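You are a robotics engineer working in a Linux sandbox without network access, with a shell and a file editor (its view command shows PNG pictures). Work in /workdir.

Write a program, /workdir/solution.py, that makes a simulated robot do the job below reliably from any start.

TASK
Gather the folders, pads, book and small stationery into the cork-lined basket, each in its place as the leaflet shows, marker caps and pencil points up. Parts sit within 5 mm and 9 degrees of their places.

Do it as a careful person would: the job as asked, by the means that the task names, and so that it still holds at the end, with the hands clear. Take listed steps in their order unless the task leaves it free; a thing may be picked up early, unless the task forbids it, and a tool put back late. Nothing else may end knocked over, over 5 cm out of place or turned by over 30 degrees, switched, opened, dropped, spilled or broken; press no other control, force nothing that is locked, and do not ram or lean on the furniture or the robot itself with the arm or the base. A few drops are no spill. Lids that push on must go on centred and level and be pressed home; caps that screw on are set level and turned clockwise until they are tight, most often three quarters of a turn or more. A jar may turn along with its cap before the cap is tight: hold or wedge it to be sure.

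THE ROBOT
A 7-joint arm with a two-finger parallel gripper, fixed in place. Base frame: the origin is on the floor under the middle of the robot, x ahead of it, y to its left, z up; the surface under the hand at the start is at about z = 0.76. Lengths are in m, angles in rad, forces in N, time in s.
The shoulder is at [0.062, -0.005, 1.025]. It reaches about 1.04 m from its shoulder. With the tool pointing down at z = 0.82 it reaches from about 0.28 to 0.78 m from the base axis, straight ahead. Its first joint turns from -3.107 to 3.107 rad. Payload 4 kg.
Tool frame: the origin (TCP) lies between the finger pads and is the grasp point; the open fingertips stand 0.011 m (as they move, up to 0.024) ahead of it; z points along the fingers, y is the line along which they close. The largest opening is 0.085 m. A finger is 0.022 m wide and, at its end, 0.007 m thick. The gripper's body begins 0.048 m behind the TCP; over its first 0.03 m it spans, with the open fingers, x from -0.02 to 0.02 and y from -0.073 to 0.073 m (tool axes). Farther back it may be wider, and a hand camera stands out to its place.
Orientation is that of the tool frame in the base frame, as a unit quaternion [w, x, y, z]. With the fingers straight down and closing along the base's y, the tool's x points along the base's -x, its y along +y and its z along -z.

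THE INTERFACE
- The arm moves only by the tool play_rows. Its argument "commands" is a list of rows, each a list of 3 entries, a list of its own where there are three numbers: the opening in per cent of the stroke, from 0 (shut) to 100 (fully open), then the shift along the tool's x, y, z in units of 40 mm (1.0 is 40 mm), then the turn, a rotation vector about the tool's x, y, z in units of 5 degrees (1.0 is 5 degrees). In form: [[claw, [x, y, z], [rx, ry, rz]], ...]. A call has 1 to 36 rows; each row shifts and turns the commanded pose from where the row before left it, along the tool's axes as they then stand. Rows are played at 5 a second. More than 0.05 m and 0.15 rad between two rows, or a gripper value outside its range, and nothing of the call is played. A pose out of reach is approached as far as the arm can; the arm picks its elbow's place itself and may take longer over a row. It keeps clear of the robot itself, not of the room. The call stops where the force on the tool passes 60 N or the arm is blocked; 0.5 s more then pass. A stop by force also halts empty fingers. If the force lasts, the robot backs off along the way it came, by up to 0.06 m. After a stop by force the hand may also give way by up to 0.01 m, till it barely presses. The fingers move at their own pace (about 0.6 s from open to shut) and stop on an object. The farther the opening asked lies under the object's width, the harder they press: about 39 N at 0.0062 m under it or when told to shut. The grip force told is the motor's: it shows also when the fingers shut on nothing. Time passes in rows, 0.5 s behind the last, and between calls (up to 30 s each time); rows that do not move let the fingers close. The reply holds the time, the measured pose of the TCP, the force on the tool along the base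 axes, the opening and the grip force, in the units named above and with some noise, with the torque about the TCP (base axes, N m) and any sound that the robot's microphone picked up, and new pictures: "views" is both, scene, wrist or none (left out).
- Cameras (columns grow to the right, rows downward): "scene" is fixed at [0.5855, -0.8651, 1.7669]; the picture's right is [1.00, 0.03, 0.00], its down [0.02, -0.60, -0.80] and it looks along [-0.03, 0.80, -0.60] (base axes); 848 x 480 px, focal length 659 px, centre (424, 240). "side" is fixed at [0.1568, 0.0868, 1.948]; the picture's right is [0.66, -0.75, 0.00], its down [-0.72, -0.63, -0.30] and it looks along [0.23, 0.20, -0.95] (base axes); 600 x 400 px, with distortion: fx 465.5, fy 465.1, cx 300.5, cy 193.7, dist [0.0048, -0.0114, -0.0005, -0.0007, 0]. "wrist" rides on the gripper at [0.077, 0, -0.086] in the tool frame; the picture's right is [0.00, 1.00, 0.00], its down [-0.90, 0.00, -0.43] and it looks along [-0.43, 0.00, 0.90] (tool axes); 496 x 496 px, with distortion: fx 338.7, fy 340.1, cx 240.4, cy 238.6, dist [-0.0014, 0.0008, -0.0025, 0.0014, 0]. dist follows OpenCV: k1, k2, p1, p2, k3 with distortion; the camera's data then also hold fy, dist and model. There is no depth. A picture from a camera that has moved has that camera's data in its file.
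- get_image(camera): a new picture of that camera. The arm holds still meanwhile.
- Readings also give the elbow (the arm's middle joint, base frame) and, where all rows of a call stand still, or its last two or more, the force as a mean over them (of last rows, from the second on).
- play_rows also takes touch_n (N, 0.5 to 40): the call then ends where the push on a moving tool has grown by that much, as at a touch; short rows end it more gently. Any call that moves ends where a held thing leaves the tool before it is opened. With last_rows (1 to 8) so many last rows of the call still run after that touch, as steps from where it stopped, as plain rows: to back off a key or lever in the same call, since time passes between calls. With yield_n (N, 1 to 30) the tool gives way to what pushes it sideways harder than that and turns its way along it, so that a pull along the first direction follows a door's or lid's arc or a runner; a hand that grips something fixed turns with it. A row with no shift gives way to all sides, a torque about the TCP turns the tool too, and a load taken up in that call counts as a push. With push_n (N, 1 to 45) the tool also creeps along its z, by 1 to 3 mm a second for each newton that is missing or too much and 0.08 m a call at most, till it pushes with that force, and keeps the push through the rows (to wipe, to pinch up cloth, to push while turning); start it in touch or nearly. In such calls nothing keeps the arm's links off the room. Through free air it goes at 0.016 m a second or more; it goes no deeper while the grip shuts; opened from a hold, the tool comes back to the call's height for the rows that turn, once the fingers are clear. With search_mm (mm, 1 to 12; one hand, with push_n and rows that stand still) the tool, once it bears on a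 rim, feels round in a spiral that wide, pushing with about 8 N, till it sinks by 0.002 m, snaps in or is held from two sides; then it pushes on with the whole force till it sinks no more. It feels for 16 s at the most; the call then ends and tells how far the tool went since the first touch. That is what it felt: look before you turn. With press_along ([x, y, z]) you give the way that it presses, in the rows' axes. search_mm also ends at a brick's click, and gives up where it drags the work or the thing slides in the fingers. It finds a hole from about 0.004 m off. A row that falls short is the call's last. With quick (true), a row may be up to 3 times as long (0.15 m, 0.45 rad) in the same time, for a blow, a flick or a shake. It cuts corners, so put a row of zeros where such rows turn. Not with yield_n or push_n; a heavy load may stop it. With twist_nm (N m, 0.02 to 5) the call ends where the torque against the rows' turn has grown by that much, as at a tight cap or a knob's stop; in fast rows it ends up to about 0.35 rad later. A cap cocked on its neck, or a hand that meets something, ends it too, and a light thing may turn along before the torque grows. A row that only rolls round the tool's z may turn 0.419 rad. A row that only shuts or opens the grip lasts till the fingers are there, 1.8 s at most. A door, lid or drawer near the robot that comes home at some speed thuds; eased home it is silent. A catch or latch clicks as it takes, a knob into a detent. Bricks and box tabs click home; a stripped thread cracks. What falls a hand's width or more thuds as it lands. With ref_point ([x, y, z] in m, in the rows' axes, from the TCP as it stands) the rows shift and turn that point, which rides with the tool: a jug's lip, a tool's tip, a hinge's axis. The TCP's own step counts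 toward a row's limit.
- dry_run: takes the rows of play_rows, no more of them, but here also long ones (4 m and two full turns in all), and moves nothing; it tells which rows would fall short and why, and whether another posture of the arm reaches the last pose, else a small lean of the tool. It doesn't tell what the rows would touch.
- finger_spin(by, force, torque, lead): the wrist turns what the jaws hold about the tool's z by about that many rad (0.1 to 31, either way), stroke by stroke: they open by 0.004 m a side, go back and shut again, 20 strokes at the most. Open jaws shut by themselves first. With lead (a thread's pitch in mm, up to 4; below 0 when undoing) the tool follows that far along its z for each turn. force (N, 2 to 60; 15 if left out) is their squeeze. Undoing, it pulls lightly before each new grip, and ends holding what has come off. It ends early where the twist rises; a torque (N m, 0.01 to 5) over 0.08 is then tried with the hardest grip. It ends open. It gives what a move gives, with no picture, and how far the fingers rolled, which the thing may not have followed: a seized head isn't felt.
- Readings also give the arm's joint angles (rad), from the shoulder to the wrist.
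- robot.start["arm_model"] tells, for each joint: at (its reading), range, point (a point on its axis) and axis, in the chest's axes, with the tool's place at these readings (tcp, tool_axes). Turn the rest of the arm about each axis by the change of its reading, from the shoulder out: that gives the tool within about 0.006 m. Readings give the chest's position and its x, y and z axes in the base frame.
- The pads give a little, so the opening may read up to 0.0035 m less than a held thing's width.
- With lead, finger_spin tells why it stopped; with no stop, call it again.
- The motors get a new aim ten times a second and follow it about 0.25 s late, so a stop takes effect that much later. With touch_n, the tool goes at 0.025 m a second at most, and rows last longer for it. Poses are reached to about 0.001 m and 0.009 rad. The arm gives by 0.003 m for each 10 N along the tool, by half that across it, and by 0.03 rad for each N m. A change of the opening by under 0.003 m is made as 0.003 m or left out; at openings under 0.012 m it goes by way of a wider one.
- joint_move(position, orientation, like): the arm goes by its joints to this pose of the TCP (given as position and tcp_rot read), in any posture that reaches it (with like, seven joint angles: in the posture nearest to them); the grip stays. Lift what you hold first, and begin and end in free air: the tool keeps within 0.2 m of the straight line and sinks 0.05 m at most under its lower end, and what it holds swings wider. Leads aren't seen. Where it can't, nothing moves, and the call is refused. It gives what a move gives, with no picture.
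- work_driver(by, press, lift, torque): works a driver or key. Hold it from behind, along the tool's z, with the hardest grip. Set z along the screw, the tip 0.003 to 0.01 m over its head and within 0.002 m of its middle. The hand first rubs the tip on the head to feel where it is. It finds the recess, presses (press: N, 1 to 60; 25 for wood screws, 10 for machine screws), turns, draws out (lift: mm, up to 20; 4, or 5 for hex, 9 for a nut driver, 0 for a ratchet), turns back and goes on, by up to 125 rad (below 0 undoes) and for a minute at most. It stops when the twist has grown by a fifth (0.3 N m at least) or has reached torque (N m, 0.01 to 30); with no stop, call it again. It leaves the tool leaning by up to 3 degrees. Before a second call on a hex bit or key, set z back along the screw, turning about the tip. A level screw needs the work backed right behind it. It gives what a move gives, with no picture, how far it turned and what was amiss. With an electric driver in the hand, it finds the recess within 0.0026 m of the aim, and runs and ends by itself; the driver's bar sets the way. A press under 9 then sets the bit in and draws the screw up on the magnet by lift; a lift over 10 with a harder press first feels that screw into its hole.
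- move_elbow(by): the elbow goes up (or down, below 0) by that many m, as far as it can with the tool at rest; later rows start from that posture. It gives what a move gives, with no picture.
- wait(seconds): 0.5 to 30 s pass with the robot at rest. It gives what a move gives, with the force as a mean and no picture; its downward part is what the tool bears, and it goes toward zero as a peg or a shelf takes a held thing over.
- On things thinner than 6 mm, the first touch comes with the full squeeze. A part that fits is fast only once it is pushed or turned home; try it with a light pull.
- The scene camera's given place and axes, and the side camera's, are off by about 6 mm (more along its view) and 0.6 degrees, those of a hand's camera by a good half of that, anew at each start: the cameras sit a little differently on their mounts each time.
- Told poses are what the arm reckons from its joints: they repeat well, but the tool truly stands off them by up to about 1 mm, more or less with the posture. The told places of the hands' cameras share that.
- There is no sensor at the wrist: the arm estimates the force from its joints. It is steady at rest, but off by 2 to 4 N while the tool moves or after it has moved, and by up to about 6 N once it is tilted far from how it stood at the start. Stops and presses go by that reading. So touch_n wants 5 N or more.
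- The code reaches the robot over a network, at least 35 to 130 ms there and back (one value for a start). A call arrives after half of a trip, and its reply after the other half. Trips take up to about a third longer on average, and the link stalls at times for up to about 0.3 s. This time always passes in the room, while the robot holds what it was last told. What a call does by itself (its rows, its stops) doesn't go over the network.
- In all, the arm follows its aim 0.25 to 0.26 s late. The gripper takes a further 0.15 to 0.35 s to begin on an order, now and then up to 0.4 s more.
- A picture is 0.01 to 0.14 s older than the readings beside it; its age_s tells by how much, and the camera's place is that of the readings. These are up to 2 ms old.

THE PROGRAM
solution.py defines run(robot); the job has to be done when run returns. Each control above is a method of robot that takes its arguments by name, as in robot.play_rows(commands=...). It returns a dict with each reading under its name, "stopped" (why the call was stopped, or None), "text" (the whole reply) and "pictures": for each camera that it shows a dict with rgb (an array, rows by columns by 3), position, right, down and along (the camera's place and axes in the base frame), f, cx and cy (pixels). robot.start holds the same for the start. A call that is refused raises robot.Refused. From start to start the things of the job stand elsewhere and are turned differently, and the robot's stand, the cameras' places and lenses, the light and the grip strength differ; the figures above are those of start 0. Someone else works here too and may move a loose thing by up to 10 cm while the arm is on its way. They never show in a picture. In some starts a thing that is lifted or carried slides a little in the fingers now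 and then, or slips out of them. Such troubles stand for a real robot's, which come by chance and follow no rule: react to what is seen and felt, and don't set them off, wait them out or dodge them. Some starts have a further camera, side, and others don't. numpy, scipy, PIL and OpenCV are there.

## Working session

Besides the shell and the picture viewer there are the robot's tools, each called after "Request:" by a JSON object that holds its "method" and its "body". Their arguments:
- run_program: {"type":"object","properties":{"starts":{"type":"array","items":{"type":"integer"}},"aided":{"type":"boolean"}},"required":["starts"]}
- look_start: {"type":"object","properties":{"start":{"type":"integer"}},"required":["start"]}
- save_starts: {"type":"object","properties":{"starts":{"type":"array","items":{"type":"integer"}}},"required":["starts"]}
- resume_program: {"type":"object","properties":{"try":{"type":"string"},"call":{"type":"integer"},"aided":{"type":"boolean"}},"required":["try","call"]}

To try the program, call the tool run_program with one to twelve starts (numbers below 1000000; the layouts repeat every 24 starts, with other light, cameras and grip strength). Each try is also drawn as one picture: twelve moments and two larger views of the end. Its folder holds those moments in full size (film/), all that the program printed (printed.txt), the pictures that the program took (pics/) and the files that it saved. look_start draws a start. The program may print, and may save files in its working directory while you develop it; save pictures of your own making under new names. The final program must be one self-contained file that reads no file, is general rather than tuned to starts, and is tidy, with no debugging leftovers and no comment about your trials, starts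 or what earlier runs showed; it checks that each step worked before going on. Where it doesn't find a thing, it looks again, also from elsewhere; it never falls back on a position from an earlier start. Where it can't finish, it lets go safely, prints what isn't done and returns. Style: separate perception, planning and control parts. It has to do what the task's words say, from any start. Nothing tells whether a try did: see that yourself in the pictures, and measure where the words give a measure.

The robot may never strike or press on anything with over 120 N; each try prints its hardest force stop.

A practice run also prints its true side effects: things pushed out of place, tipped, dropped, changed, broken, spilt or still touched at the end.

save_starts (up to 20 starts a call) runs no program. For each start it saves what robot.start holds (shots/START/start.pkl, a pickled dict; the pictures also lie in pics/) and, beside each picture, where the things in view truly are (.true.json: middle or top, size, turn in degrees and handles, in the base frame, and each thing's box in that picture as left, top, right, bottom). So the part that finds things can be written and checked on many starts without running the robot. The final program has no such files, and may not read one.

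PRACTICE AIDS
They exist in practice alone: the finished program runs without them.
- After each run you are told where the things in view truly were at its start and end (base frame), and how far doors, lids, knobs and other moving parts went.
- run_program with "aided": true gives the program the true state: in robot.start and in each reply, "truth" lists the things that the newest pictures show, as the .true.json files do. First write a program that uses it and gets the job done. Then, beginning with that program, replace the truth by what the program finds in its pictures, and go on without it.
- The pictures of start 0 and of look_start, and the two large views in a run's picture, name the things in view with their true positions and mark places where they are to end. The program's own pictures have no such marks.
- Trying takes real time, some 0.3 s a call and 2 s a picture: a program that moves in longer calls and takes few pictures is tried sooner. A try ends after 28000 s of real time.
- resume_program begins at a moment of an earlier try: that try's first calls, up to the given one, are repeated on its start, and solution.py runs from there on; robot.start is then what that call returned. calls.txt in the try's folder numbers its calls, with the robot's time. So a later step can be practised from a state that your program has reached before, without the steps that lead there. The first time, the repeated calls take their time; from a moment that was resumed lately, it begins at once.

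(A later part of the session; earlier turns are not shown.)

Request:
{"method": "run_program", "body": {"starts": [24,25,26,27,28,29,30,31,32,33,34,35], "aided": true}}

```text
start 24: the program ran to its end; ended at 1584 s after 660 calls; force stops 0; side effects: none; picture: runs/012_start24/film.png
truly, at the start (base frame, m): manila folder middle [0.132, 0.612, 0.878], turned 41.0 degrees; payroll folder middle [0.105, 0.644, 0.878], turned 41.0 degrees; steno pad middle [0.222, 0.63, 0.872], turned 41.0 degrees; steno pad middle [0.129, 0.493, 0.872], turned 41.0 degrees; spiral notebook middle [0.25, 0.598, 0.862], turned 41.0 degrees; spiral notebook middle [0.101, 0.525, 0.862], turned 41.0 degrees; paperback book middle [0.262, 0.553, 0.852], turned 41.0 degrees; battery pack middle [0.149, 0.455, 0.82], turned 41.0 degrees; pencil middle [0.667, 0.14, 0.779], turned -44.0 degrees; pencil middle [0.725, 0.085, 0.779], turned -44.0 degrees; flip chart marker middle [0.696, 0.112, 0.783], turned -44.0 degrees; flip chart marker middle [0.754, 0.056, 0.783], turned -44.0 degrees; flip chart marker middle [0.639, 0.168, 0.783], turned -44.0 degrees; stapler middle [0.348, 0.142, 0.774], turned -174.0 degrees; stapler middle [0.164, 0.324, 0.774], turned 23.0 degrees; wall charger middle [0.431, 0.102, 0.79], turned 33.0 degrees
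truly, at the end (base frame, m): manila folder middle [0.518, 0.406, 0.88], turned -45.0 degrees; payroll folder middle [0.502, 0.388, 0.88], turned -45.0 degrees; steno pad middle [0.427, 0.425, 0.875], turned -45.0 degrees; steno pad middle [0.536, 0.314, 0.875], turned -45.0 degrees; spiral notebook middle [0.409, 0.406, 0.865], turned -45.0 degrees; spiral notebook middle [0.52, 0.293, 0.865], turned -45.0 degrees; paperback book middle [0.371, 0.396, 0.86], turned -45.0 degrees; battery pack middle [0.45, 0.32, 0.843], turned -46.0 degrees; pencil middle [0.51, 0.257, 0.86], turned -15.0 degrees; pencil middle [0.538, 0.229, 0.86], turned -37.0 degrees; flip chart marker middle [0.461, 0.253, 0.846], turned -60.0 degrees; flip chart marker middle [0.487, 0.227, 0.846], turned 4.0 degrees; flip chart marker middle [0.514, 0.2, 0.846], turned 15.0 degrees; stapler middle [0.332, 0.371, 0.821], turned -45.0 degrees; stapler middle [0.404, 0.303, 0.821], turned -45.0 degrees; wall charger middle [0.284, 0.361, 0.83], turned 135.0 degrees

start 25: the program ran to its end; ended at 1443 s after 566 calls; force stops 0; side effects: none; picture: runs/012_start25/film.png
truly, at the start (base frame, m): manila folder middle [0.528, 0.376, 0.878], turned -23.0 degrees; payroll folder middle [0.545, 0.415, 0.878], turned -23.0 degrees; steno pad middle [0.584, 0.303, 0.872], turned -23.0 degrees; steno pad middle [0.421, 0.326, 0.872], turned -23.0 degrees; spiral notebook middle [0.568, 0.264, 0.862], turned -23.0 degrees; spiral notebook middle [0.437, 0.365, 0.862], turned -23.0 degrees; paperback book middle [0.533, 0.234, 0.852], turned -23.0 degrees; battery pack middle [0.395, 0.292, 0.82], turned -23.0 degrees; pencil middle [0.491, -0.322, 0.779], turned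 -76.0 degrees; pencil middle [0.511, -0.4, 0.779], turned -76.0 degrees; flip chart marker middle [0.501, -0.362, 0.783], turned -76.0 degrees; flip chart marker middle [0.521, -0.439, 0.783], turned -76.0 degrees; flip chart marker middle [0.481, -0.284, 0.783], turned -76.0 degrees; stapler middle [0.302, -0.144, 0.774], turned -148.0 degrees; stapler middle [0.328, 0.042, 0.774], turned -102.0 degrees; wall charger middle [0.285, -0.283, 0.79], turned 24.0 degrees
truly, at the end (base frame, m): manila folder middle [0.603, -0.028, 0.88], turned -90.0 degrees; payroll folder middle [0.578, -0.03, 0.88], turned -90.0 degrees; steno pad middle [0.552, 0.05, 0.875], turned -90.0 degrees; steno pad middle [0.554, -0.111, 0.875], turned -90.0 degrees; spiral notebook middle [0.526, 0.053, 0.865], turned -90.0 degrees; spiral notebook middle [0.527, -0.108, 0.865], turned -90.0 degrees; paperback book middle [0.493, 0.067, 0.86], turned -90.0 degrees; battery pack middle [0.493, -0.043, 0.843], turned -90.0 degrees; pencil middle [0.492, -0.127, 0.86], turned -31.0 degrees; pencil middle [0.491, -0.17, 0.86], turned -22.0 degrees; flip chart marker middle [0.455, -0.097, 0.846], turned -15.0 degrees; flip chart marker middle [0.454, -0.135, 0.846], turned -16.0 degrees; flip chart marker middle [0.454, -0.172, 0.846], turned -15.0 degrees; stapler middle [0.447, 0.08, 0.821], turned -90.0 degrees; stapler middle [0.449, -0.022, 0.821], turned -90.0 degrees; wall charger middle [0.405, 0.106, 0.83], turned 90.0 degrees

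start 26: the program ran to its end; ended at 1264 s after 509 calls; force stops 0; side effects: none; picture: runs/012_start26/film.png
truly, at the start (base frame, m): manila folder middle [0.164, 0.581, 0.878], turned 53.0 degrees; payroll folder middle [0.13, 0.607, 0.878], turned 53.0 degrees; steno pad middle [0.249, 0.617, 0.872], turned 53.0 degrees; steno pad middle [0.185, 0.464, 0.872], turned 53.0 degrees; spiral notebook middle [0.282, 0.591, 0.862], turned 53.0 degrees; spiral notebook middle [0.152, 0.49, 0.862], turned 53.0 degrees; paperback book middle [0.303, 0.55, 0.852], turned 53.0 degrees; battery pack middle [0.212, 0.431, 0.82], turned 53.0 degrees; pencil middle [0.672, 0.127, 0.779], turned -46.0 degrees; pencil middle [0.728, 0.07, 0.779], turned -46.0 degrees; flip chart marker middle [0.7, 0.098, 0.783], turned -46.0 degrees; flip chart marker middle [0.756, 0.041, 0.783], turned -46.0 degrees; flip chart marker middle [0.644, 0.155, 0.783], turned -46.0 degrees; stapler middle [0.396, 0.098, 0.774], turned 158.0 degrees; stapler middle [0.249, 0.249, 0.774], turned -106.0 degrees; wall charger middle [0.79, -0.027, 0.79], turned -13.0 degrees
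truly, at the end (base frame, m): manila folder middle [0.519, 0.406, 0.88], turned -45.0 degrees; payroll folder middle [0.501, 0.388, 0.88], turned -45.0 degrees; steno pad middle [0.426, 0.425, 0.875], turned -45.0 degrees; steno pad middle [0.54, 0.314, 0.875], turned -45.0 degrees; spiral notebook middle [0.406, 0.406, 0.865], turned -45.0 degrees; spiral notebook middle [0.517, 0.295, 0.865], turned -45.0 degrees; paperback book middle [0.371, 0.396, 0.86], turned -45.0 degrees; battery pack middle [0.449, 0.32, 0.843], turned -46.0 degrees; pencil middle [0.509, 0.258, 0.86], turned -14.0 degrees; pencil middle [0.538, 0.229, 0.86], turned -15.0 degrees; flip chart marker middle [0.461, 0.253, 0.846], turned -84.0 degrees; flip chart marker middle [0.488, 0.227, 0.846], turned 0.0 degrees; flip chart marker middle [0.515, 0.2, 0.846], turned 32.0 degrees; stapler middle [0.331, 0.374, 0.821], turned -45.0 degrees; stapler middle [0.403, 0.304, 0.821], turned -45.0 degrees; wall charger middle [0.283, 0.361, 0.83], turned -44.0 degrees

start 27: the program ran to its end; ended at 1252 s after 511 calls; force stops 0; side effects: none; picture: runs/012_start27/film.png
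truly, at the start (base frame, m): manila folder middle [0.269, 0.634, 0.878], turned 53.0 degrees; payroll folder middle [0.235, 0.659, 0.878], turned 53.0 degrees; steno pad middle [0.353, 0.671, 0.872], turned 53.0 degrees; steno pad middle [0.291, 0.517, 0.872], turned 53.0 degrees; spiral notebook middle [0.387, 0.645, 0.862], turned 53.0 degrees; spiral notebook middle [0.258, 0.542, 0.862], turned 53.0 degrees; paperback book middle [0.408, 0.605, 0.852], turned 53.0 degrees; battery pack middle [0.319, 0.484, 0.82], turned 53.0 degrees; pencil middle [0.7, 0.095, 0.779], turned -42.0 degrees; pencil middle [0.76, 0.042, 0.779], turned -42.0 degrees; flip chart marker middle [0.731, 0.068, 0.783], turned -42.0 degrees; flip chart marker middle [0.79, 0.014, 0.783], turned -42.0 degrees; flip chart marker middle [0.671, 0.121, 0.783], turned -42.0 degrees; stapler middle [0.442, 0.061, 0.774], turned 65.0 degrees; stapler middle [0.341, 0.205, 0.774], turned -32.0 degrees; wall charger middle [0.698, -0.163, 0.79], turned 3.0 degrees
truly, at the end (base frame, m): manila folder middle [0.553, 0.37, 0.88], turned -45.0 degrees; payroll folder middle [0.538, 0.352, 0.88], turned -45.0 degrees; steno pad middle [0.462, 0.389, 0.875], turned -45.0 degrees; steno pad middle [0.576, 0.275, 0.875], turned -45.0 degrees; spiral notebook middle [0.442, 0.371, 0.865], turned -45.0 degrees; spiral notebook middle [0.556, 0.259, 0.865], turned -45.0 degrees; paperback book middle [0.407, 0.361, 0.86], turned -44.0 degrees; battery pack middle [0.484, 0.285, 0.843], turned -46.0 degrees; pencil middle [0.544, 0.223, 0.86], turned -15.0 degrees; pencil middle [0.573, 0.195, 0.86], turned -13.0 degrees; flip chart marker middle [0.496, 0.218, 0.846], turned 40.0 degrees; flip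 chart marker middle [0.522, 0.192, 0.846], turned -18.0 degrees; flip chart marker middle [0.548, 0.166, 0.846], turned 15.0 degrees; stapler middle [0.366, 0.337, 0.821], turned -45.0 degrees; stapler middle [0.439, 0.267, 0.821], turned -46.0 degrees; wall charger middle [0.319, 0.325, 0.83], turned -44.0 degrees

start 28: the program ran to its end; ended at 1305 s after 523 calls; force stops 0; side effects: none; picture: runs/012_start28/film.png
truly, at the start (base frame, m): manila folder middle [0.51, 0.337, 0.878], turned -2.0 degrees; payroll folder middle [0.512, 0.379, 0.878], turned -2.0 degrees; steno pad middle [0.588, 0.288, 0.872], turned -2.0 degrees; steno pad middle [0.426, 0.253, 0.872], turned -2.0 degrees; spiral notebook middle [0.586, 0.246, 0.862], turned -2.0 degrees; spiral notebook middle [0.428, 0.295, 0.862], turned -2.0 degrees; paperback book middle [0.565, 0.205, 0.852], turned -2.0 degrees; battery pack middle [0.415, 0.211, 0.82], turned -2.0 degrees; pencil middle [0.514, -0.317, 0.779], turned -89.0 degrees; pencil middle [0.515, -0.397, 0.779], turned -89.0 degrees; flip chart marker middle [0.515, -0.358, 0.783], turned -89.0 degrees; flip chart marker middle [0.516, -0.438, 0.783], turned -89.0 degrees; flip chart marker middle [0.513, -0.278, 0.783], turned -89.0 degrees; stapler middle [0.306, -0.163, 0.774], turned -103.0 degrees; stapler middle [0.319, 0.089, 0.774], turned 43.0 degrees; wall charger middle [0.373, -0.273, 0.79], turned -58.0 degrees
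truly, at the end (base frame, m): manila folder middle [0.602, -0.03, 0.88], turned -90.0 degrees; payroll folder middle [0.578, -0.031, 0.88], turned -90.0 degrees; steno pad middle [0.553, 0.051, 0.875], turned -90.0 degrees; steno pad middle [0.551, -0.11, 0.875], turned -90.0 degrees; spiral notebook middle [0.525, 0.053, 0.865], turned -90.0 degrees; spiral notebook middle [0.525, -0.108, 0.865], turned -90.0 degrees; paperback book middle [0.493, 0.067, 0.86], turned -90.0 degrees; battery pack middle [0.494, -0.042, 0.843], turned -91.0 degrees; pencil middle [0.493, -0.129, 0.86], turned -38.0 degrees; pencil middle [0.491, -0.168, 0.86], turned -32.0 degrees; flip chart marker middle [0.454, -0.098, 0.846], turned -18.0 degrees; flip chart marker middle [0.454, -0.135, 0.846], turned -16.0 degrees; flip chart marker middle [0.454, -0.172, 0.846], turned -16.0 degrees; stapler middle [0.447, 0.078, 0.821], turned -90.0 degrees; stapler middle [0.449, -0.022, 0.821], turned -90.0 degrees; wall charger middle [0.405, 0.105, 0.83], turned -90.0 degrees

start 29: the program ran to its end; ended at 1362 s after 534 calls; force stops 0; side effects: none; picture: runs/012_start29/film.png
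truly, at the start (base frame, m): manila folder middle [0.51, 0.256, 0.878], turned -1.0 degrees; payroll folder middle [0.511, 0.298, 0.878], turned -1.0 degrees; steno pad middle [0.59, 0.209, 0.872], turned -1.0 degrees; steno pad middle [0.429, 0.17, 0.872], turned -1.0 degrees; spiral notebook middle [0.589, 0.167, 0.862], turned -1.0 degrees; spiral notebook middle [0.43, 0.212, 0.862], turned -1.0 degrees; paperback book middle [0.568, 0.126, 0.852], turned -1.0 degrees; battery pack middle [0.418, 0.128, 0.82], turned -1.0 degrees; pencil middle [0.535, -0.444, 0.779], turned -90.0 degrees; pencil middle [0.535, -0.524, 0.779], turned -90.0 degrees; flip chart marker middle [0.535, -0.485, 0.783], turned -90.0 degrees; flip chart marker middle [0.535, -0.565, 0.783], turned -90.0 degrees; flip chart marker middle [0.535, -0.405, 0.783], turned -90.0 degrees; stapler middle [0.308, -0.229, 0.774], turned -177.0 degrees; stapler middle [0.292, 0.071, 0.774], turned 80.0 degrees; wall charger middle [0.29, -0.505, 0.79], turned -43.0 degrees
truly, at the end (base frame, m): manila folder middle [0.603, -0.131, 0.88], turned -90.0 degrees; payroll folder middle [0.577, -0.129, 0.88], turned -90.0 degrees; steno pad middle [0.552, -0.049, 0.875], turned -90.0 degrees; steno pad middle [0.553, -0.209, 0.875], turned -90.0 degrees; spiral notebook middle [0.525, -0.047, 0.865], turned -90.0 degrees; spiral notebook middle [0.526, -0.21, 0.865], turned -90.0 degrees; paperback book middle [0.492, -0.032, 0.86], turned -89.0 degrees; battery pack middle [0.493, -0.142, 0.843], turned -90.0 degrees; pencil middle [0.493, -0.229, 0.86], turned -75.0 degrees; pencil middle [0.492, -0.268, 0.86], turned -57.0 degrees; flip chart marker middle [0.454, -0.199, 0.846], turned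 -21.0 degrees; flip chart marker middle [0.454, -0.236, 0.846], turned -33.0 degrees; flip chart marker middle [0.455, -0.271, 0.846], turned -31.0 degrees; stapler middle [0.447, -0.02, 0.821], turned -90.0 degrees; stapler middle [0.449, -0.121, 0.821], turned -90.0 degrees; wall charger middle [0.405, 0.005, 0.83], turned 89.0 degrees

start 30: the program ran to its end; ended at 1216 s after 488 calls; force stops 0; side effects: none; picture: runs/012_start30/film.png
truly, at the start (base frame, m): manila folder middle [0.215, 0.572, 0.878], turned 34.0 degrees; payroll folder middle [0.191, 0.607, 0.878], turned 34.0 degrees; steno pad middle [0.307, 0.579, 0.872], turned 34.0 degrees; steno pad middle [0.198, 0.454, 0.872], turned 34.0 degrees; spiral notebook middle [0.33, 0.544, 0.862], turned 34.0 degrees; spiral notebook middle [0.175, 0.489, 0.862], turned 34.0 degrees; paperback book middle [0.337, 0.499, 0.852], turned 34.0 degrees; battery pack middle [0.213, 0.414, 0.82], turned 34.0 degrees; pencil middle [0.667, 0.103, 0.779], turned -48.0 degrees; pencil middle [0.721, 0.044, 0.779], turned -48.0 degrees; flip chart marker middle [0.694, 0.073, 0.783], turned -48.0 degrees; flip chart marker middle [0.748, 0.013, 0.783], turned -48.0 degrees; flip chart marker middle [0.64, 0.132, 0.783], turned -48.0 degrees; stapler middle [0.467, 0.054, 0.774], turned -16.0 degrees; stapler middle [0.278, 0.233, 0.774], turned -132.0 degrees; wall charger middle [0.629, -0.111, 0.79], turned -74.0 degrees
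truly, at the end (base frame, m): manila folder middle [0.553, 0.37, 0.88], turned -45.0 degrees; payroll folder middle [0.537, 0.352, 0.88], turned -45.0 degrees; steno pad middle [0.461, 0.39, 0.875], turned -45.0 degrees; steno pad middle [0.574, 0.28, 0.875], turned -44.0 degrees; spiral notebook middle [0.441, 0.374, 0.865], turned -45.0 degrees; spiral notebook middle [0.555, 0.26, 0.865], turned -44.0 degrees; paperback book middle [0.405, 0.361, 0.86], turned -45.0 degrees; battery pack middle [0.483, 0.284, 0.843], turned -45.0 degrees; pencil middle [0.543, 0.222, 0.86], turned 1.0 degrees; pencil middle [0.572, 0.195, 0.86], turned 1.0 degrees; flip chart marker middle [0.496, 0.218, 0.846], turned 41.0 degrees; flip chart marker middle [0.521, 0.191, 0.846], turned 56.0 degrees; flip chart marker middle [0.547, 0.164, 0.846], turned -12.0 degrees; stapler middle [0.366, 0.337, 0.821], turned -45.0 degrees; stapler middle [0.438, 0.269, 0.821], turned -44.0 degrees; wall charger middle [0.317, 0.326, 0.83], turned 136.0 degrees

start 31: the program ran to its end; ended at 1518 s after 605 calls; force stops 0; side effects: none; picture: runs/012_start31/film.png
truly, at the start (base frame, m): manila folder middle [0.539, 0.407, 0.878], turned -14.0 degrees; payroll folder middle [0.549, 0.447, 0.878], turned -14.0 degrees; steno pad middle [0.606, 0.343, 0.872], turned -14.0 degrees; steno pad middle [0.44, 0.341, 0.872], turned -14.0 degrees; spiral notebook middle [0.596, 0.302, 0.862], turned -14.0 degrees; spiral notebook middle [0.45, 0.382, 0.862], turned -14.0 degrees; paperback book middle [0.566, 0.267, 0.852], turned -14.0 degrees; battery pack middle [0.421, 0.303, 0.82], turned -14.0 degrees; pencil middle [0.522, -0.272, 0.779], turned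 -90.0 degrees; pencil middle [0.522, -0.352, 0.779], turned -90.0 degrees; flip chart marker middle [0.522, -0.313, 0.783], turned -90.0 degrees; flip chart marker middle [0.522, -0.393, 0.783], turned -90.0 degrees; flip chart marker middle [0.522, -0.233, 0.783], turned -90.0 degrees; stapler middle [0.313, -0.112, 0.774], turned 122.0 degrees; stapler middle [0.313, 0.156, 0.774], turned -177.0 degrees; wall charger middle [0.386, -0.314, 0.79], turned 130.0 degrees
truly, at the end (base frame, m): manila folder middle [0.602, 0.022, 0.88], turned -90.0 degrees; payroll folder middle [0.577, 0.018, 0.88], turned -90.0 degrees; steno pad middle [0.552, 0.097, 0.875], turned -90.0 degrees; steno pad middle [0.552, -0.06, 0.875], turned -90.0 degrees; spiral notebook middle [0.526, 0.097, 0.865], turned -90.0 degrees; spiral notebook middle [0.524, -0.057, 0.865], turned -90.0 degrees; paperback book middle [0.493, 0.117, 0.86], turned -90.0 degrees; battery pack middle [0.493, 0.008, 0.843], turned -89.0 degrees; pencil middle [0.492, -0.08, 0.86], turned -31.0 degrees; pencil middle [0.491, -0.12, 0.86], turned -31.0 degrees; flip chart marker middle [0.455, -0.049, 0.846], turned -16.0 degrees; flip chart marker middle [0.454, -0.085, 0.846], turned -8.0 degrees; flip chart marker middle [0.454, -0.123, 0.846], turned -16.0 degrees; stapler middle [0.447, 0.128, 0.821], turned -90.0 degrees; stapler middle [0.448, 0.028, 0.821], turned -90.0 degrees; wall charger middle [0.405, 0.153, 0.83], turned 90.0 degrees

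start 32: the program ran to its end; ended at 1700 s after 686 calls; force stops 0; side effects: none; picture: runs/012_start32/film.png
truly, at the start (base frame, m): manila folder middle [0.21, 0.66, 0.878], turned 42.0 degrees; payroll folder middle [0.182, 0.691, 0.878], turned 42.0 degrees; steno pad middle [0.3, 0.68, 0.872], turned 42.0 degrees; steno pad middle [0.21, 0.541, 0.872], turned 42.0 degrees; spiral notebook middle [0.328, 0.649, 0.862], turned 42.0 degrees; spiral notebook middle [0.182, 0.572, 0.862], turned 42.0 degrees; paperback book middle [0.342, 0.605, 0.852], turned 42.0 degrees; battery pack middle [0.231, 0.503, 0.82], turned 42.0 degrees; pencil middle [0.672, 0.14, 0.779], turned -55.0 degrees; pencil middle [0.719, 0.075, 0.779], turned -55.0 degrees; flip chart marker middle [0.696, 0.106, 0.783], turned -55.0 degrees; flip chart marker middle [0.742, 0.041, 0.783], turned -55.0 degrees; flip chart marker middle [0.65, 0.172, 0.783], turned -55.0 degrees; stapler middle [0.445, 0.15, 0.774], turned 116.0 degrees; stapler middle [0.234, 0.34, 0.774], turned -92.0 degrees; wall charger middle [0.61, -0.045, 0.79], turned 151.0 degrees
truly, at the end (base frame, m): manila folder middle [0.553, 0.442, 0.88], turned -45.0 degrees; payroll folder middle [0.537, 0.424, 0.88], turned -45.0 degrees; steno pad middle [0.461, 0.461, 0.875], turned -44.0 degrees; steno pad middle [0.575, 0.349, 0.875], turned -45.0 degrees; spiral notebook middle [0.442, 0.441, 0.865], turned -45.0 degrees; spiral notebook middle [0.555, 0.329, 0.865], turned -45.0 degrees; paperback book middle [0.407, 0.43, 0.86], turned -45.0 degrees; battery pack middle [0.485, 0.356, 0.843], turned -45.0 degrees; pencil middle [0.546, 0.294, 0.86], turned -17.0 degrees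; pencil middle [0.759, 0.187, 0.764], turned 48.0 degrees; flip chart marker middle [0.496, 0.288, 0.846], turned -81.0 degrees; flip chart marker middle [0.524, 0.261, 0.846], turned -3.0 degrees; flip chart marker middle [0.55, 0.236, 0.846], turned 11.0 degrees; stapler middle [0.369, 0.408, 0.821], turned -45.0 degrees; stapler middle [0.441, 0.336, 0.821], turned 135.0 degrees; wall charger middle [0.319, 0.395, 0.83], turned -46.0 degrees
Not done: the right pencil (there is no way to take it).

start 33: the program ran to its end; ended at 15 s after 5 calls; force stops 0; side effects: none; picture: runs/012_start33/film.png
truly, at the start (base frame, m): manila folder middle [0.169, 0.637, 0.878], turned 44.0 degrees; payroll folder middle [0.14, 0.667, 0.878], turned 44.0 degrees; steno pad middle [0.259, 0.659, 0.872], turned 44.0 degrees; steno pad middle [0.172, 0.518, 0.872], turned 44.0 degrees; spiral notebook middle [0.288, 0.629, 0.862], turned 44.0 degrees; spiral notebook middle [0.143, 0.549, 0.862], turned 44.0 degrees; paperback book middle [0.302, 0.585, 0.852], turned 44.0 degrees; battery pack middle [0.194, 0.481, 0.82], turned 44.0 degrees; pencil middle [0.669, 0.215, 0.779], turned -45.0 degrees; pencil middle [0.725, 0.159, 0.779], turned -45.0 degrees; flip chart marker middle [0.698, 0.186, 0.783], turned -45.0 degrees; flip chart marker middle [0.754, 0.13, 0.783], turned -45.0 degrees; flip chart marker middle [0.641, 0.243, 0.783], turned -45.0 degrees; stapler middle [0.543, 0.146, 0.774], turned 143.0 degrees; stapler middle [0.278, 0.322, 0.774], turned -67.0 degrees; wall charger middle [0.828, 0.093, 0.79], turned -179.0 degrees
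truly, at the end (base frame, m): manila folder middle [0.169, 0.637, 0.878], turned 44.0 degrees; payroll folder middle [0.14, 0.667, 0.878], turned 44.0 degrees; steno pad middle [0.259, 0.659, 0.872], turned 44.0 degrees; steno pad middle [0.172, 0.518, 0.872], turned 44.0 degrees; spiral notebook middle [0.288, 0.629, 0.862], turned 44.0 degrees; spiral notebook middle [0.143, 0.549, 0.862], turned 44.0 degrees; paperback book middle [0.302, 0.585, 0.852], turned 44.0 degrees; battery pack middle [0.194, 0.481, 0.82], turned 44.0 degrees; pencil middle [0.669, 0.215, 0.779], turned -45.0 degrees; pencil middle [0.725, 0.159, 0.779], turned -45.0 degrees; flip chart marker middle [0.698, 0.186, 0.783], turned -45.0 degrees; flip chart marker middle [0.754, 0.13, 0.783], turned -45.0 degrees; flip chart marker middle [0.641, 0.243, 0.783], turned -45.0 degrees; stapler middle [0.543, 0.146, 0.774], turned 143.0 degrees; stapler middle [0.278, 0.322, 0.774], turned -67.0 degrees; wall charger middle [0.828, 0.093, 0.79], turned -179.0 degrees
Stopped: the basket was not found.
Not done: the manila folder (its turn did not come).
Not done: the payroll folder (its turn did not come).
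Not done: the blue steno pad (its turn did not come).
Not done: the yellow steno pad (its turn did not come).
Not done: the black notebook (its turn did not come).
Not done: the red notebook (its turn did not come).
Not done: the battery pack (its turn did not come).
Not done: the book (its turn did not come).
Not done: the left pencil (its turn did not come).
Not done: the right pencil (its turn did not come).
Not done: the red marker (its turn did not come).
Not done: the green marker (its turn did not come).
Not done: the blue marker (its turn did not come).
Not done: the yellow stapler (its turn did not come).
Not done: the red stapler (its turn did not come).
Not done: the teal charger (its turn did not come).
Not done: the grey charger (its turn did not come).
Not done: the glue stick (its turn did not come).
Not done: the pink cube (its turn did not come).
Not done: the staple box (its turn did not come).

start 34: the program ran to its end; ended at 1277 s after 515 calls; force stops 0; side effects: none; picture: runs/012_start34/film.png
truly, at the start (base frame, m): manila folder middle [0.589, 0.397, 0.878], turned -6.0 degrees; payroll folder middle [0.593, 0.438, 0.878], turned -6.0 degrees; steno pad middle [0.664, 0.343, 0.872], turned -6.0 degrees; steno pad middle [0.5, 0.318, 0.872], turned -6.0 degrees; spiral notebook middle [0.659, 0.301, 0.862], turned -6.0 degrees; spiral notebook middle [0.504, 0.36, 0.862], turned -6.0 degrees; paperback book middle [0.635, 0.262, 0.852], turned -6.0 degrees; battery pack middle [0.486, 0.277, 0.82], turned -6.0 degrees; pencil middle [0.497, -0.257, 0.779], turned -105.0 degrees; pencil middle [0.477, -0.335, 0.779], turned -105.0 degrees; flip chart marker middle [0.487, -0.297, 0.783], turned -105.0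 degrees; flip chart marker middle [0.467, -0.374, 0.783], turned -105.0 degrees; flip chart marker middle [0.507, -0.219, 0.783], turned -105.0 degrees; stapler middle [0.346, -0.221, 0.774], turned 162.0 degrees; stapler middle [0.308, -0.04, 0.774], turned 158.0 degrees; wall charger middle [0.314, 0.236, 0.79], turned 156.0 degrees
truly, at the end (base frame, m): manila folder middle [0.603, 0.02, 0.88], turned -90.0 degrees; payroll folder middle [0.578, 0.017, 0.88], turned -90.0 degrees; steno pad middle [0.551, 0.097, 0.875], turned -90.0 degrees; steno pad middle [0.554, -0.061, 0.875], turned -90.0 degrees; spiral notebook middle [0.526, 0.099, 0.865], turned -90.0 degrees; spiral notebook middle [0.526, -0.059, 0.865], turned -90.0 degrees; paperback book middle [0.494, 0.116, 0.86], turned -90.0 degrees; battery pack middle [0.494, 0.008, 0.843], turned -90.0 degrees; pencil middle [0.493, -0.078, 0.86], turned -18.0 degrees; pencil middle [0.492, -0.119, 0.86], turned -28.0 degrees; flip chart marker middle [0.455, -0.047, 0.846], turned -14.0 degrees; flip chart marker middle [0.454, -0.085, 0.846], turned -16.0 degrees; flip chart marker middle [0.454, -0.121, 0.846], turned -15.0 degrees; stapler middle [0.447, 0.129, 0.821], turned -90.0 degrees; stapler middle [0.448, 0.03, 0.821], turned -90.0 degrees; wall charger middle [0.405, 0.154, 0.83], turned 91.0 degrees

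start 35: the program ran to its end; ended at 15 s after 4 calls; force stops 0; side effects: none; picture: runs/012_start35/film.png
truly, at the start (base frame, m): manila folder middle [0.52, 0.443, 0.878], turned -6.0 degrees; payroll folder middle [0.525, 0.485, 0.878], turned -6.0 degrees; steno pad middle [0.595, 0.389, 0.872], turned -6.0 degrees; steno pad middle [0.431, 0.365, 0.872], turned -6.0 degrees; spiral notebook middle [0.59, 0.347, 0.862], turned -6.0 degrees; spiral notebook middle [0.436, 0.407, 0.862], turned -6.0 degrees; paperback book middle [0.565, 0.308, 0.852], turned -6.0 degrees; battery pack middle [0.416, 0.325, 0.82], turned -6.0 degrees; pencil middle [0.527, -0.233, 0.779], turned -93.0 degrees; pencil middle [0.523, -0.313, 0.779], turned -93.0 degrees; flip chart marker middle [0.525, -0.274, 0.783], turned -93.0 degrees; flip chart marker middle [0.521, -0.354, 0.783], turned -93.0 degrees; flip chart marker middle [0.529, -0.194, 0.783], turned -93.0 degrees; stapler middle [0.316, -0.018, 0.774], turned 110.0 degrees; stapler middle [0.305, 0.261, 0.774], turned -87.0 degrees; wall charger middle [0.37, -0.236, 0.79], turned 136.0 degrees
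truly, at the end (base frame, m): manila folder middle [0.52, 0.443, 0.878], turned -6.0 degrees; payroll folder middle [0.525, 0.485, 0.878], turned -6.0 degrees; steno pad middle [0.595, 0.389, 0.872], turned -6.0 degrees; steno pad middle [0.431, 0.365, 0.872], turned -6.0 degrees; spiral notebook middle [0.59, 0.347, 0.862], turned -6.0 degrees; spiral notebook middle [0.436, 0.407, 0.862], turned -6.0 degrees; paperback book middle [0.565, 0.308, 0.852], turned -6.0 degrees; battery pack middle [0.416, 0.325, 0.82], turned -6.0 degrees; pencil middle [0.527, -0.233, 0.779], turned -93.0 degrees; pencil middle [0.523, -0.313, 0.779], turned -93.0 degrees; flip chart marker middle [0.525, -0.274, 0.783], turned -93.0 degrees; flip chart marker middle [0.521, -0.354, 0.783], turned -93.0 degrees; flip chart marker middle [0.529, -0.194, 0.783], turned -93.0 degrees; stapler middle [0.316, -0.018, 0.774], turned 110.0 degrees; stapler middle [0.305, 0.261, 0.774], turned -87.0 degrees; wall charger middle [0.37, -0.236, 0.79], turned 136.0 degrees
Stopped: the basket was not found.
Not done: the manila folder (its turn did not come).
Not done: the payroll folder (its turn did not come).
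Not done: the blue steno pad (its turn did not come).
Not done: the yellow steno pad (its turn did not come).
Not done: the black notebook (its turn did not come).
Not done: the red notebook (its turn did not come).
Not done: the battery pack (its turn did not come).
Not done: the book (its turn did not come).
Not done: the left pencil (its turn did not come).
Not done: the right pencil (its turn did not come).
Not done: the red marker (its turn did not come).
Not done: the green marker (its turn did not come).
Not done: the blue marker (its turn did not come).
Not done: the yellow stapler (its turn did not come).
Not done: the red stapler (its turn did not come).
Not done: the teal charger (its turn did not come).
Not done: the grey charger (its turn did not come).
Not done: the glue stick (its turn did not come).
Not done: the pink cube (its turn did not come).
Not done: the staple box (its turn did not come).
```

```bash
cd /workdir; cat /tmp/ja.txt; for s in 33 35; do cat runs/012_start$s/trace.txt | head -20; cat runs/012_start$s/calls.txt | cut -c1-200; ls runs/012_start$s/pics; done; cat dev/src/g_scout.py dev/src/d1_views.py
```

```text
104 34s 
109 51s 
119 121s 
129 38s DETOUR battery pack 5.2 (g4.2 t0.0 s1.0) 3s; battery pack 1.0 (g0.3 t0.0 s0.6)
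105 67s manila folder 15.9 (g8.1 t0.5 s7.3); payroll folder 11.6 (g1.7 t3.7 s6.2); yellow steno pad 12.5 (g5.0 t0.0 s7.5)

1 1.4 s play_rows
2 9.0 s joint_move
3 14.0 s joint_move
4 14.9 s play_rows
5 15.0 s get_image
000_scene.json
000_scene.png
000_side.json
000_side.png
000_wrist.json
000_wrist.png
007_wrist.json
007_wrist.png

1 1.4 s play_rows
2 13.5 s joint_move
3 14.5 s play_rows
4 14.7 s get_image
000_scene.json
000_scene.png
000_side.json
000_side.png
000_wrist.json
000_wrist.png
005_wrist.json
005_wrist.png
class Scout:
    """Goes looking for things and notes them in the scene."""

    SURVEY = [(-0.38, 0.02), (-0.12, -0.18), (0.17, -0.18), (0.44, -0.15), (0.38, 0.1)]  # in the basket's frame
    WIDER_SURVEY = [(-0.35, -0.2), (0.6, -0.05), (0.3, -0.3), (-0.45, 0.2), (0.05, 0.25), (0.0, -0.3)]

    def __init__(self, pilot, scene):
        self.pilot, self.scene = pilot, scene

    def find_basket(self):
        for azimuth in np.array([20, -20, 55, 0, 40, -50, 85]) * DEG:
            centre = rot(Z * azimuth) @ X * 0.55 + Z * CORK_TOP
            views = self.pilot.view_of(centre, 0.5)
            found = search_basket(self.scene, views, centre, 0.25) if views else None
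            if found and found.holds(0.75, 200) and self.calibrate(views, found.frame):
                return
        raise Trouble("the basket was not found")

    def calibrate(self, views, basket):
        """Learns the camera's mount and colour cast from views round the basket."""
        middle = basket[:3, 3]
        azimuth = np.arctan2(middle[1], middle[0])
        for roll in np.array([-90, 0, 90]) * DEG:
            tool = pose((*middle[:2], TABLE + 0.31), rot(Z * (azimuth + roll)) @ TOOL_DOWN)
            if any(self.pilot.ways(tool)):
                self.pilot.go(tool)
                views.append(self.pilot.look())
        views += self.pilot.view_of(middle, 0.4, azimuth + np.pi, 35)
        mount, found = calibrate(views, basket)
        trace("calibrate", mount=np.r_[mount[:3, 3], rotvec(mount)] * 1000, fit=found)  #DEV
        if found.holds(0.75):
            self.pilot.mount, self.pilot.gains = mount, colour_gains(views, found.frame)
            self.scene.at["basket"] = found.frame
        return found.holds(0.75)

    def survey(self, wanted):
        """Looks over the table, and farther afield if need be, until the wanted things are all found."""
        scene, views = self.scene, []
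        for spots in [self.SURVEY] + [[spot] for spot in self.WIDER_SURVEY]:
            for spot in spots:
                views += self.pilot.view_of(carry(scene.at["basket"], (*spot, 0)), 0.45)
            wanted = [thing for thing in wanted if not (views and self.find(thing, views))]
            if not wanted:
                break
        return not wanted

    def find(self, thing, views):
        """Searches views of the table for a thing, and tells whether it was found."""
        scene, basket = self.scene, self.scene.at["basket"]
        if thing == "leaflet":
            found = search_leaflet(views, carry(basket, (0.35, 0.2, 0)), 0.25, yaw_of(basket) + np.arange(-50, 51, 3) * DEG)
            good, parts = found.holds(0.7), []
        elif thing in FIXTURES:
            centre, parts = carry(basket, X * (-0.36 if thing == "rack" else 0.34)), [p for p in STEPS if p.holder == thing]
            found = search_holder(thing, parts, facing(views, centre), centre, 0.25, yaw_of(basket) + np.arange(30, 151, 2) * DEG)
            good = found.holds(0.4)
        else:
            found = search_part(scene, thing, views, carry(basket, (0.1, -0.1, 0)), 0.55)
            good, parts = found.holds(0.4, 40), []
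        trace(_nm(thing), fit=found)  #DEV
        if good:
            scene.at.update({thing: found.frame} | {part: found.frame @ part.home for part in parts})
        return good

    def find_again(self, part):
        """Looks for a part round where it was last known: in its pocket, in its holder, then anywhere."""
        scene, views = self.scene, []
        if part in scene.at:
            centre = carry(scene.at[part], part.middle)
            if np.linalg.norm((centre - scene.seat(part)[:3, 3])[:2]) < 0.025 and self.inspect(part):
                scene.placed.add(part)
                return
            for aside in ((0.06, 0.06, 0), (-0.06, -0.06, 0), (0.1, -0.1, 0), (-0.1, 0.1, 0)):
                views += self.pilot.view_of(centre + aside, 0.36)
                if len(views) > 1 and (self.find_in_holder(part, views) or self.find_loose(part, views, centre)):
                    return
        if part.kind != "small" or not self.survey([part]):
            raise Trouble("it was not found")

    def find_in_holder(self, part, views):
        scene, holder = self.scene, self.scene.holder(part)
        if holder is None:
            return False
        yaws = yaw_of(scene.at[holder]) + np.arange(-50, 51, 2) * DEG
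        found = search_holder(holder, scene.members(holder), views, scene.at[holder][:3, 3], 0.15, yaws)
        trace(holder, fit=found, was=scene.at[holder])  #DEV
        if found.holds(0.45, 50) and max(np.divide(gap(found.frame, scene.at[holder]), (5 * MM, 2 * DEG))) > 1:
            scene.move(holder, found.frame)
        found = track_part(scene, part, views)
        trace(part.name, fit=found, was=scene.at[part])  #DEV
        if found.holds(0.45):
            scene.at[part] = found.frame
        return found.holds(0.45)

    def find_loose(self, part, views, centre):
        found = search_dropped(self.scene, part, views, centre)
        trace(part.name, fit=found, was=self.scene.at[part])  #DEV
        if found.holds(0.5, 40):
            self.scene.at[part] = found.frame
        return found.holds(0.5, 40)

    def sees_basket(self):
        """Tells whether the basket is about where it was, for all that the camera shows from here."""
        scene = self.scene
        found = track_basket(scene, [self.pilot.look()])
        trace("basket", fit=found, was=scene.at["basket"])  #DEV
        if found.count < 100:
            return True
        if found.support < 0.45 or max(np.divide(gap(found.frame, scene.at["basket"]), (4 * MM, 1.5 * DEG))) > 1:
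            return False
        scene.move("basket", between(scene.at["basket"], found.frame, found.count / (found.count + 900)))
        return True

    def find_basket_again(self):
        """Looks for the basket round where it was, and returns how far it has moved."""
        scene, basket, views = self.scene, self.scene.at["basket"], []
        for aside in ((0.06, -0.08, 0), (-0.06, -0.08, 0), (0.15, 0, 0), (-0.15, 0, 0)):
            views += self.pilot.view_of(carry(basket, aside), 0.48)
            if len(views) > 1:
                found = search_basket(scene, views, basket[:3, 3], 0.15, yaw_of(basket) + np.arange(-50, 51, 2) * DEG)
                trace("basket", fit=found, was=basket)  #DEV
                if found.holds(0.7, 80):
                    scene.move("basket", shifted(found.frame, Z * (basket[2, 3] - found.frame[2, 3])))
                    return gap(basket, scene.at["basket"])[0]
        raise Trouble("the basket was not found again")

    def view_from_front(self, target, distance, aside, tilt):
        return self.pilot.view_of(target, distance, yaw_of(self.scene.at["basket"]) + (90 + aside) * DEG, -tilt)

    def overview(self):
        points = carry(self.scene.at["basket"], [(x, -0.02, 0.06) for x in (-0.07, 0.07)])
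        return [view for point in points for view in self.view_from_front(point, 0.34, 0, 10)]

    def inspect(self, part):
        """Looks closely at a part's pocket, and tells whether the part is in it."""
        scene, views = self.scene, []
        top = carry(scene.seat(part), Z * part.size[2])
        for aside, tilt in ((35, 20), (-35, 20), (0, 0)):
            views += self.view_from_front(top, 0.26, aside, tilt)
            if len(views) > 1:
                found = track_seated(scene, part, views)
                trace("inspect", fit=found, part=part.name, lean=scene.at["basket"][:3, :3].T @ scene.lean(part, found.frame) * 1000)  #DEV
                if shows_seated(part, found):
                    scene.at[part] = found.frame if scene.leans(part, found.frame) else scene.seat(part)
                    return True
        return False


# ======================================================================================
# Perception: pictures, outlines and fits
# ======================================================================================


class View:
    """One picture of the wrist camera, with what the hand hides in it."""

    def __init__(self, picture, opening, mount_error=np.eye(4), gains=(1, 1, 1)):
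        axes = np.array([picture["right"], picture["down"], picture["along"]]).T
        self.told = pose(picture["position"], Rotation.from_matrix(axes).as_matrix())
        self.tool = self.told @ inverse(CAMERA_MOUNT)
        self.focal = np.array([picture["f"], picture.get("fy", picture["f"])])
        self.centre = np.array([picture["cx"], picture["cy"]])
        self.distortion = np.array(picture.get("dist", np.zeros(5)), float)
        self.raw = np.asarray(picture["rgb"], np.float32)
        self.opening = opening
        self.adjust(mount_error, gains)

    def adjust(self, mount_error, gains):
        """Takes in what is known of the camera's mount and of its colour cast."""
        self.frame = self.told @ mount_error
        self.eye = self.frame[:3, 3]
        self.rgb = self.raw * np.float32(gains)
        self.maps = {}
        self.free = np.zeros(self.raw.shape[:2], np.uint8)
        self.free[3:-3, 3:-3] = 1
        self.leave_out(hand_boxes(self.opening)[:13])

    def leave_out(self, boxes):
        """Disregards what lies behind boxes that are given in the tool frame."""
        for box in boxes:
            corners = self.project(box.grown(1.2 * MM).at(self.tool).corners())
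            cv2.fillConvexPoly(self.free, cv2.convexHull(np.round(corners).astype(np.int32)), 0)

    def project(self, points):
        """Pixels of points; those behind the camera fall far outside."""
        local = carry(inverse(self.frame), points)
        depth = np.maximum(local[..., 2], 0.1 * np.hypot(local[..., 0], local[..., 1]) + 1e-9)
        x, y = local[..., 0] / depth, local[..., 1] / depth
        square = x * x + y * y
        k1, k2, p1, p2 = np.multiply.outer(self.distortion[:4], square < 2)
        gain = 1 + square * (k1 + square * k2)
        bent = np.stack([x * gain + 2 * p1 * x * y + p2 * (square + 2 * x * x),
                         y * gain + 2 * p2 * x * y + p1 * (square + 2 * y * y)], axis=-1)
        return bent * self.focal + self.centre

    def rays(self, pixels):
        """Rays of pixels in the camera's frame, at unit depth."""
        matrix = np.array([[self.focal[0], 0, self.centre[0]], [0, self.focal[1], self.centre[1]], [0, 0, 1]])
        flat = cv2.undistortPoints(np.reshape(pixels, (-1, 1, 2)).astype(float), matrix, self.distortion)
        return np.c_[flat.reshape(-1, 2), np.ones(len(flat))]

    def sample(self, image, pixels, smooth=cv2.INTER_LINEAR):
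        """An image's values at pixels (an array of rows of them); zero outside."""
        pixels = np.asarray(pixels, np.float32)
        return cv2.remap(image, pixels[..., 0], pixels[..., 1], smooth)

    def shows(self, pixels):
        return self.sample(self.free, pixels[None], cv2.INTER_NEAREST)[0] > 0

    def likeness(self, colour):
        """How well each pixel agrees with a colour, from 0 to 1."""
        if colour == RELIEF and colour not in self.maps:
            light = np.log(cv2.GaussianBlur(self.rgb, (0, 0), 0.8).sum(2) + 40)
            self.maps[colour] = np.clip((light - cv2.GaussianBlur(light, (0, 0), 10)) / 0.15, -1, 1)
        if colour not in self.maps:
            if "hsv" not in self.maps:
                self.maps["hsv"] = cv2.cvtColor(cv2.GaussianBlur(self.rgb, (0, 0), 0.7) / 255, cv2.COLOR_RGB2HSV)
            self.maps[colour] = COLOURS[colour].likeness(self.maps["hsv"]).astype(np.float32)
        return self.maps[colour]
```

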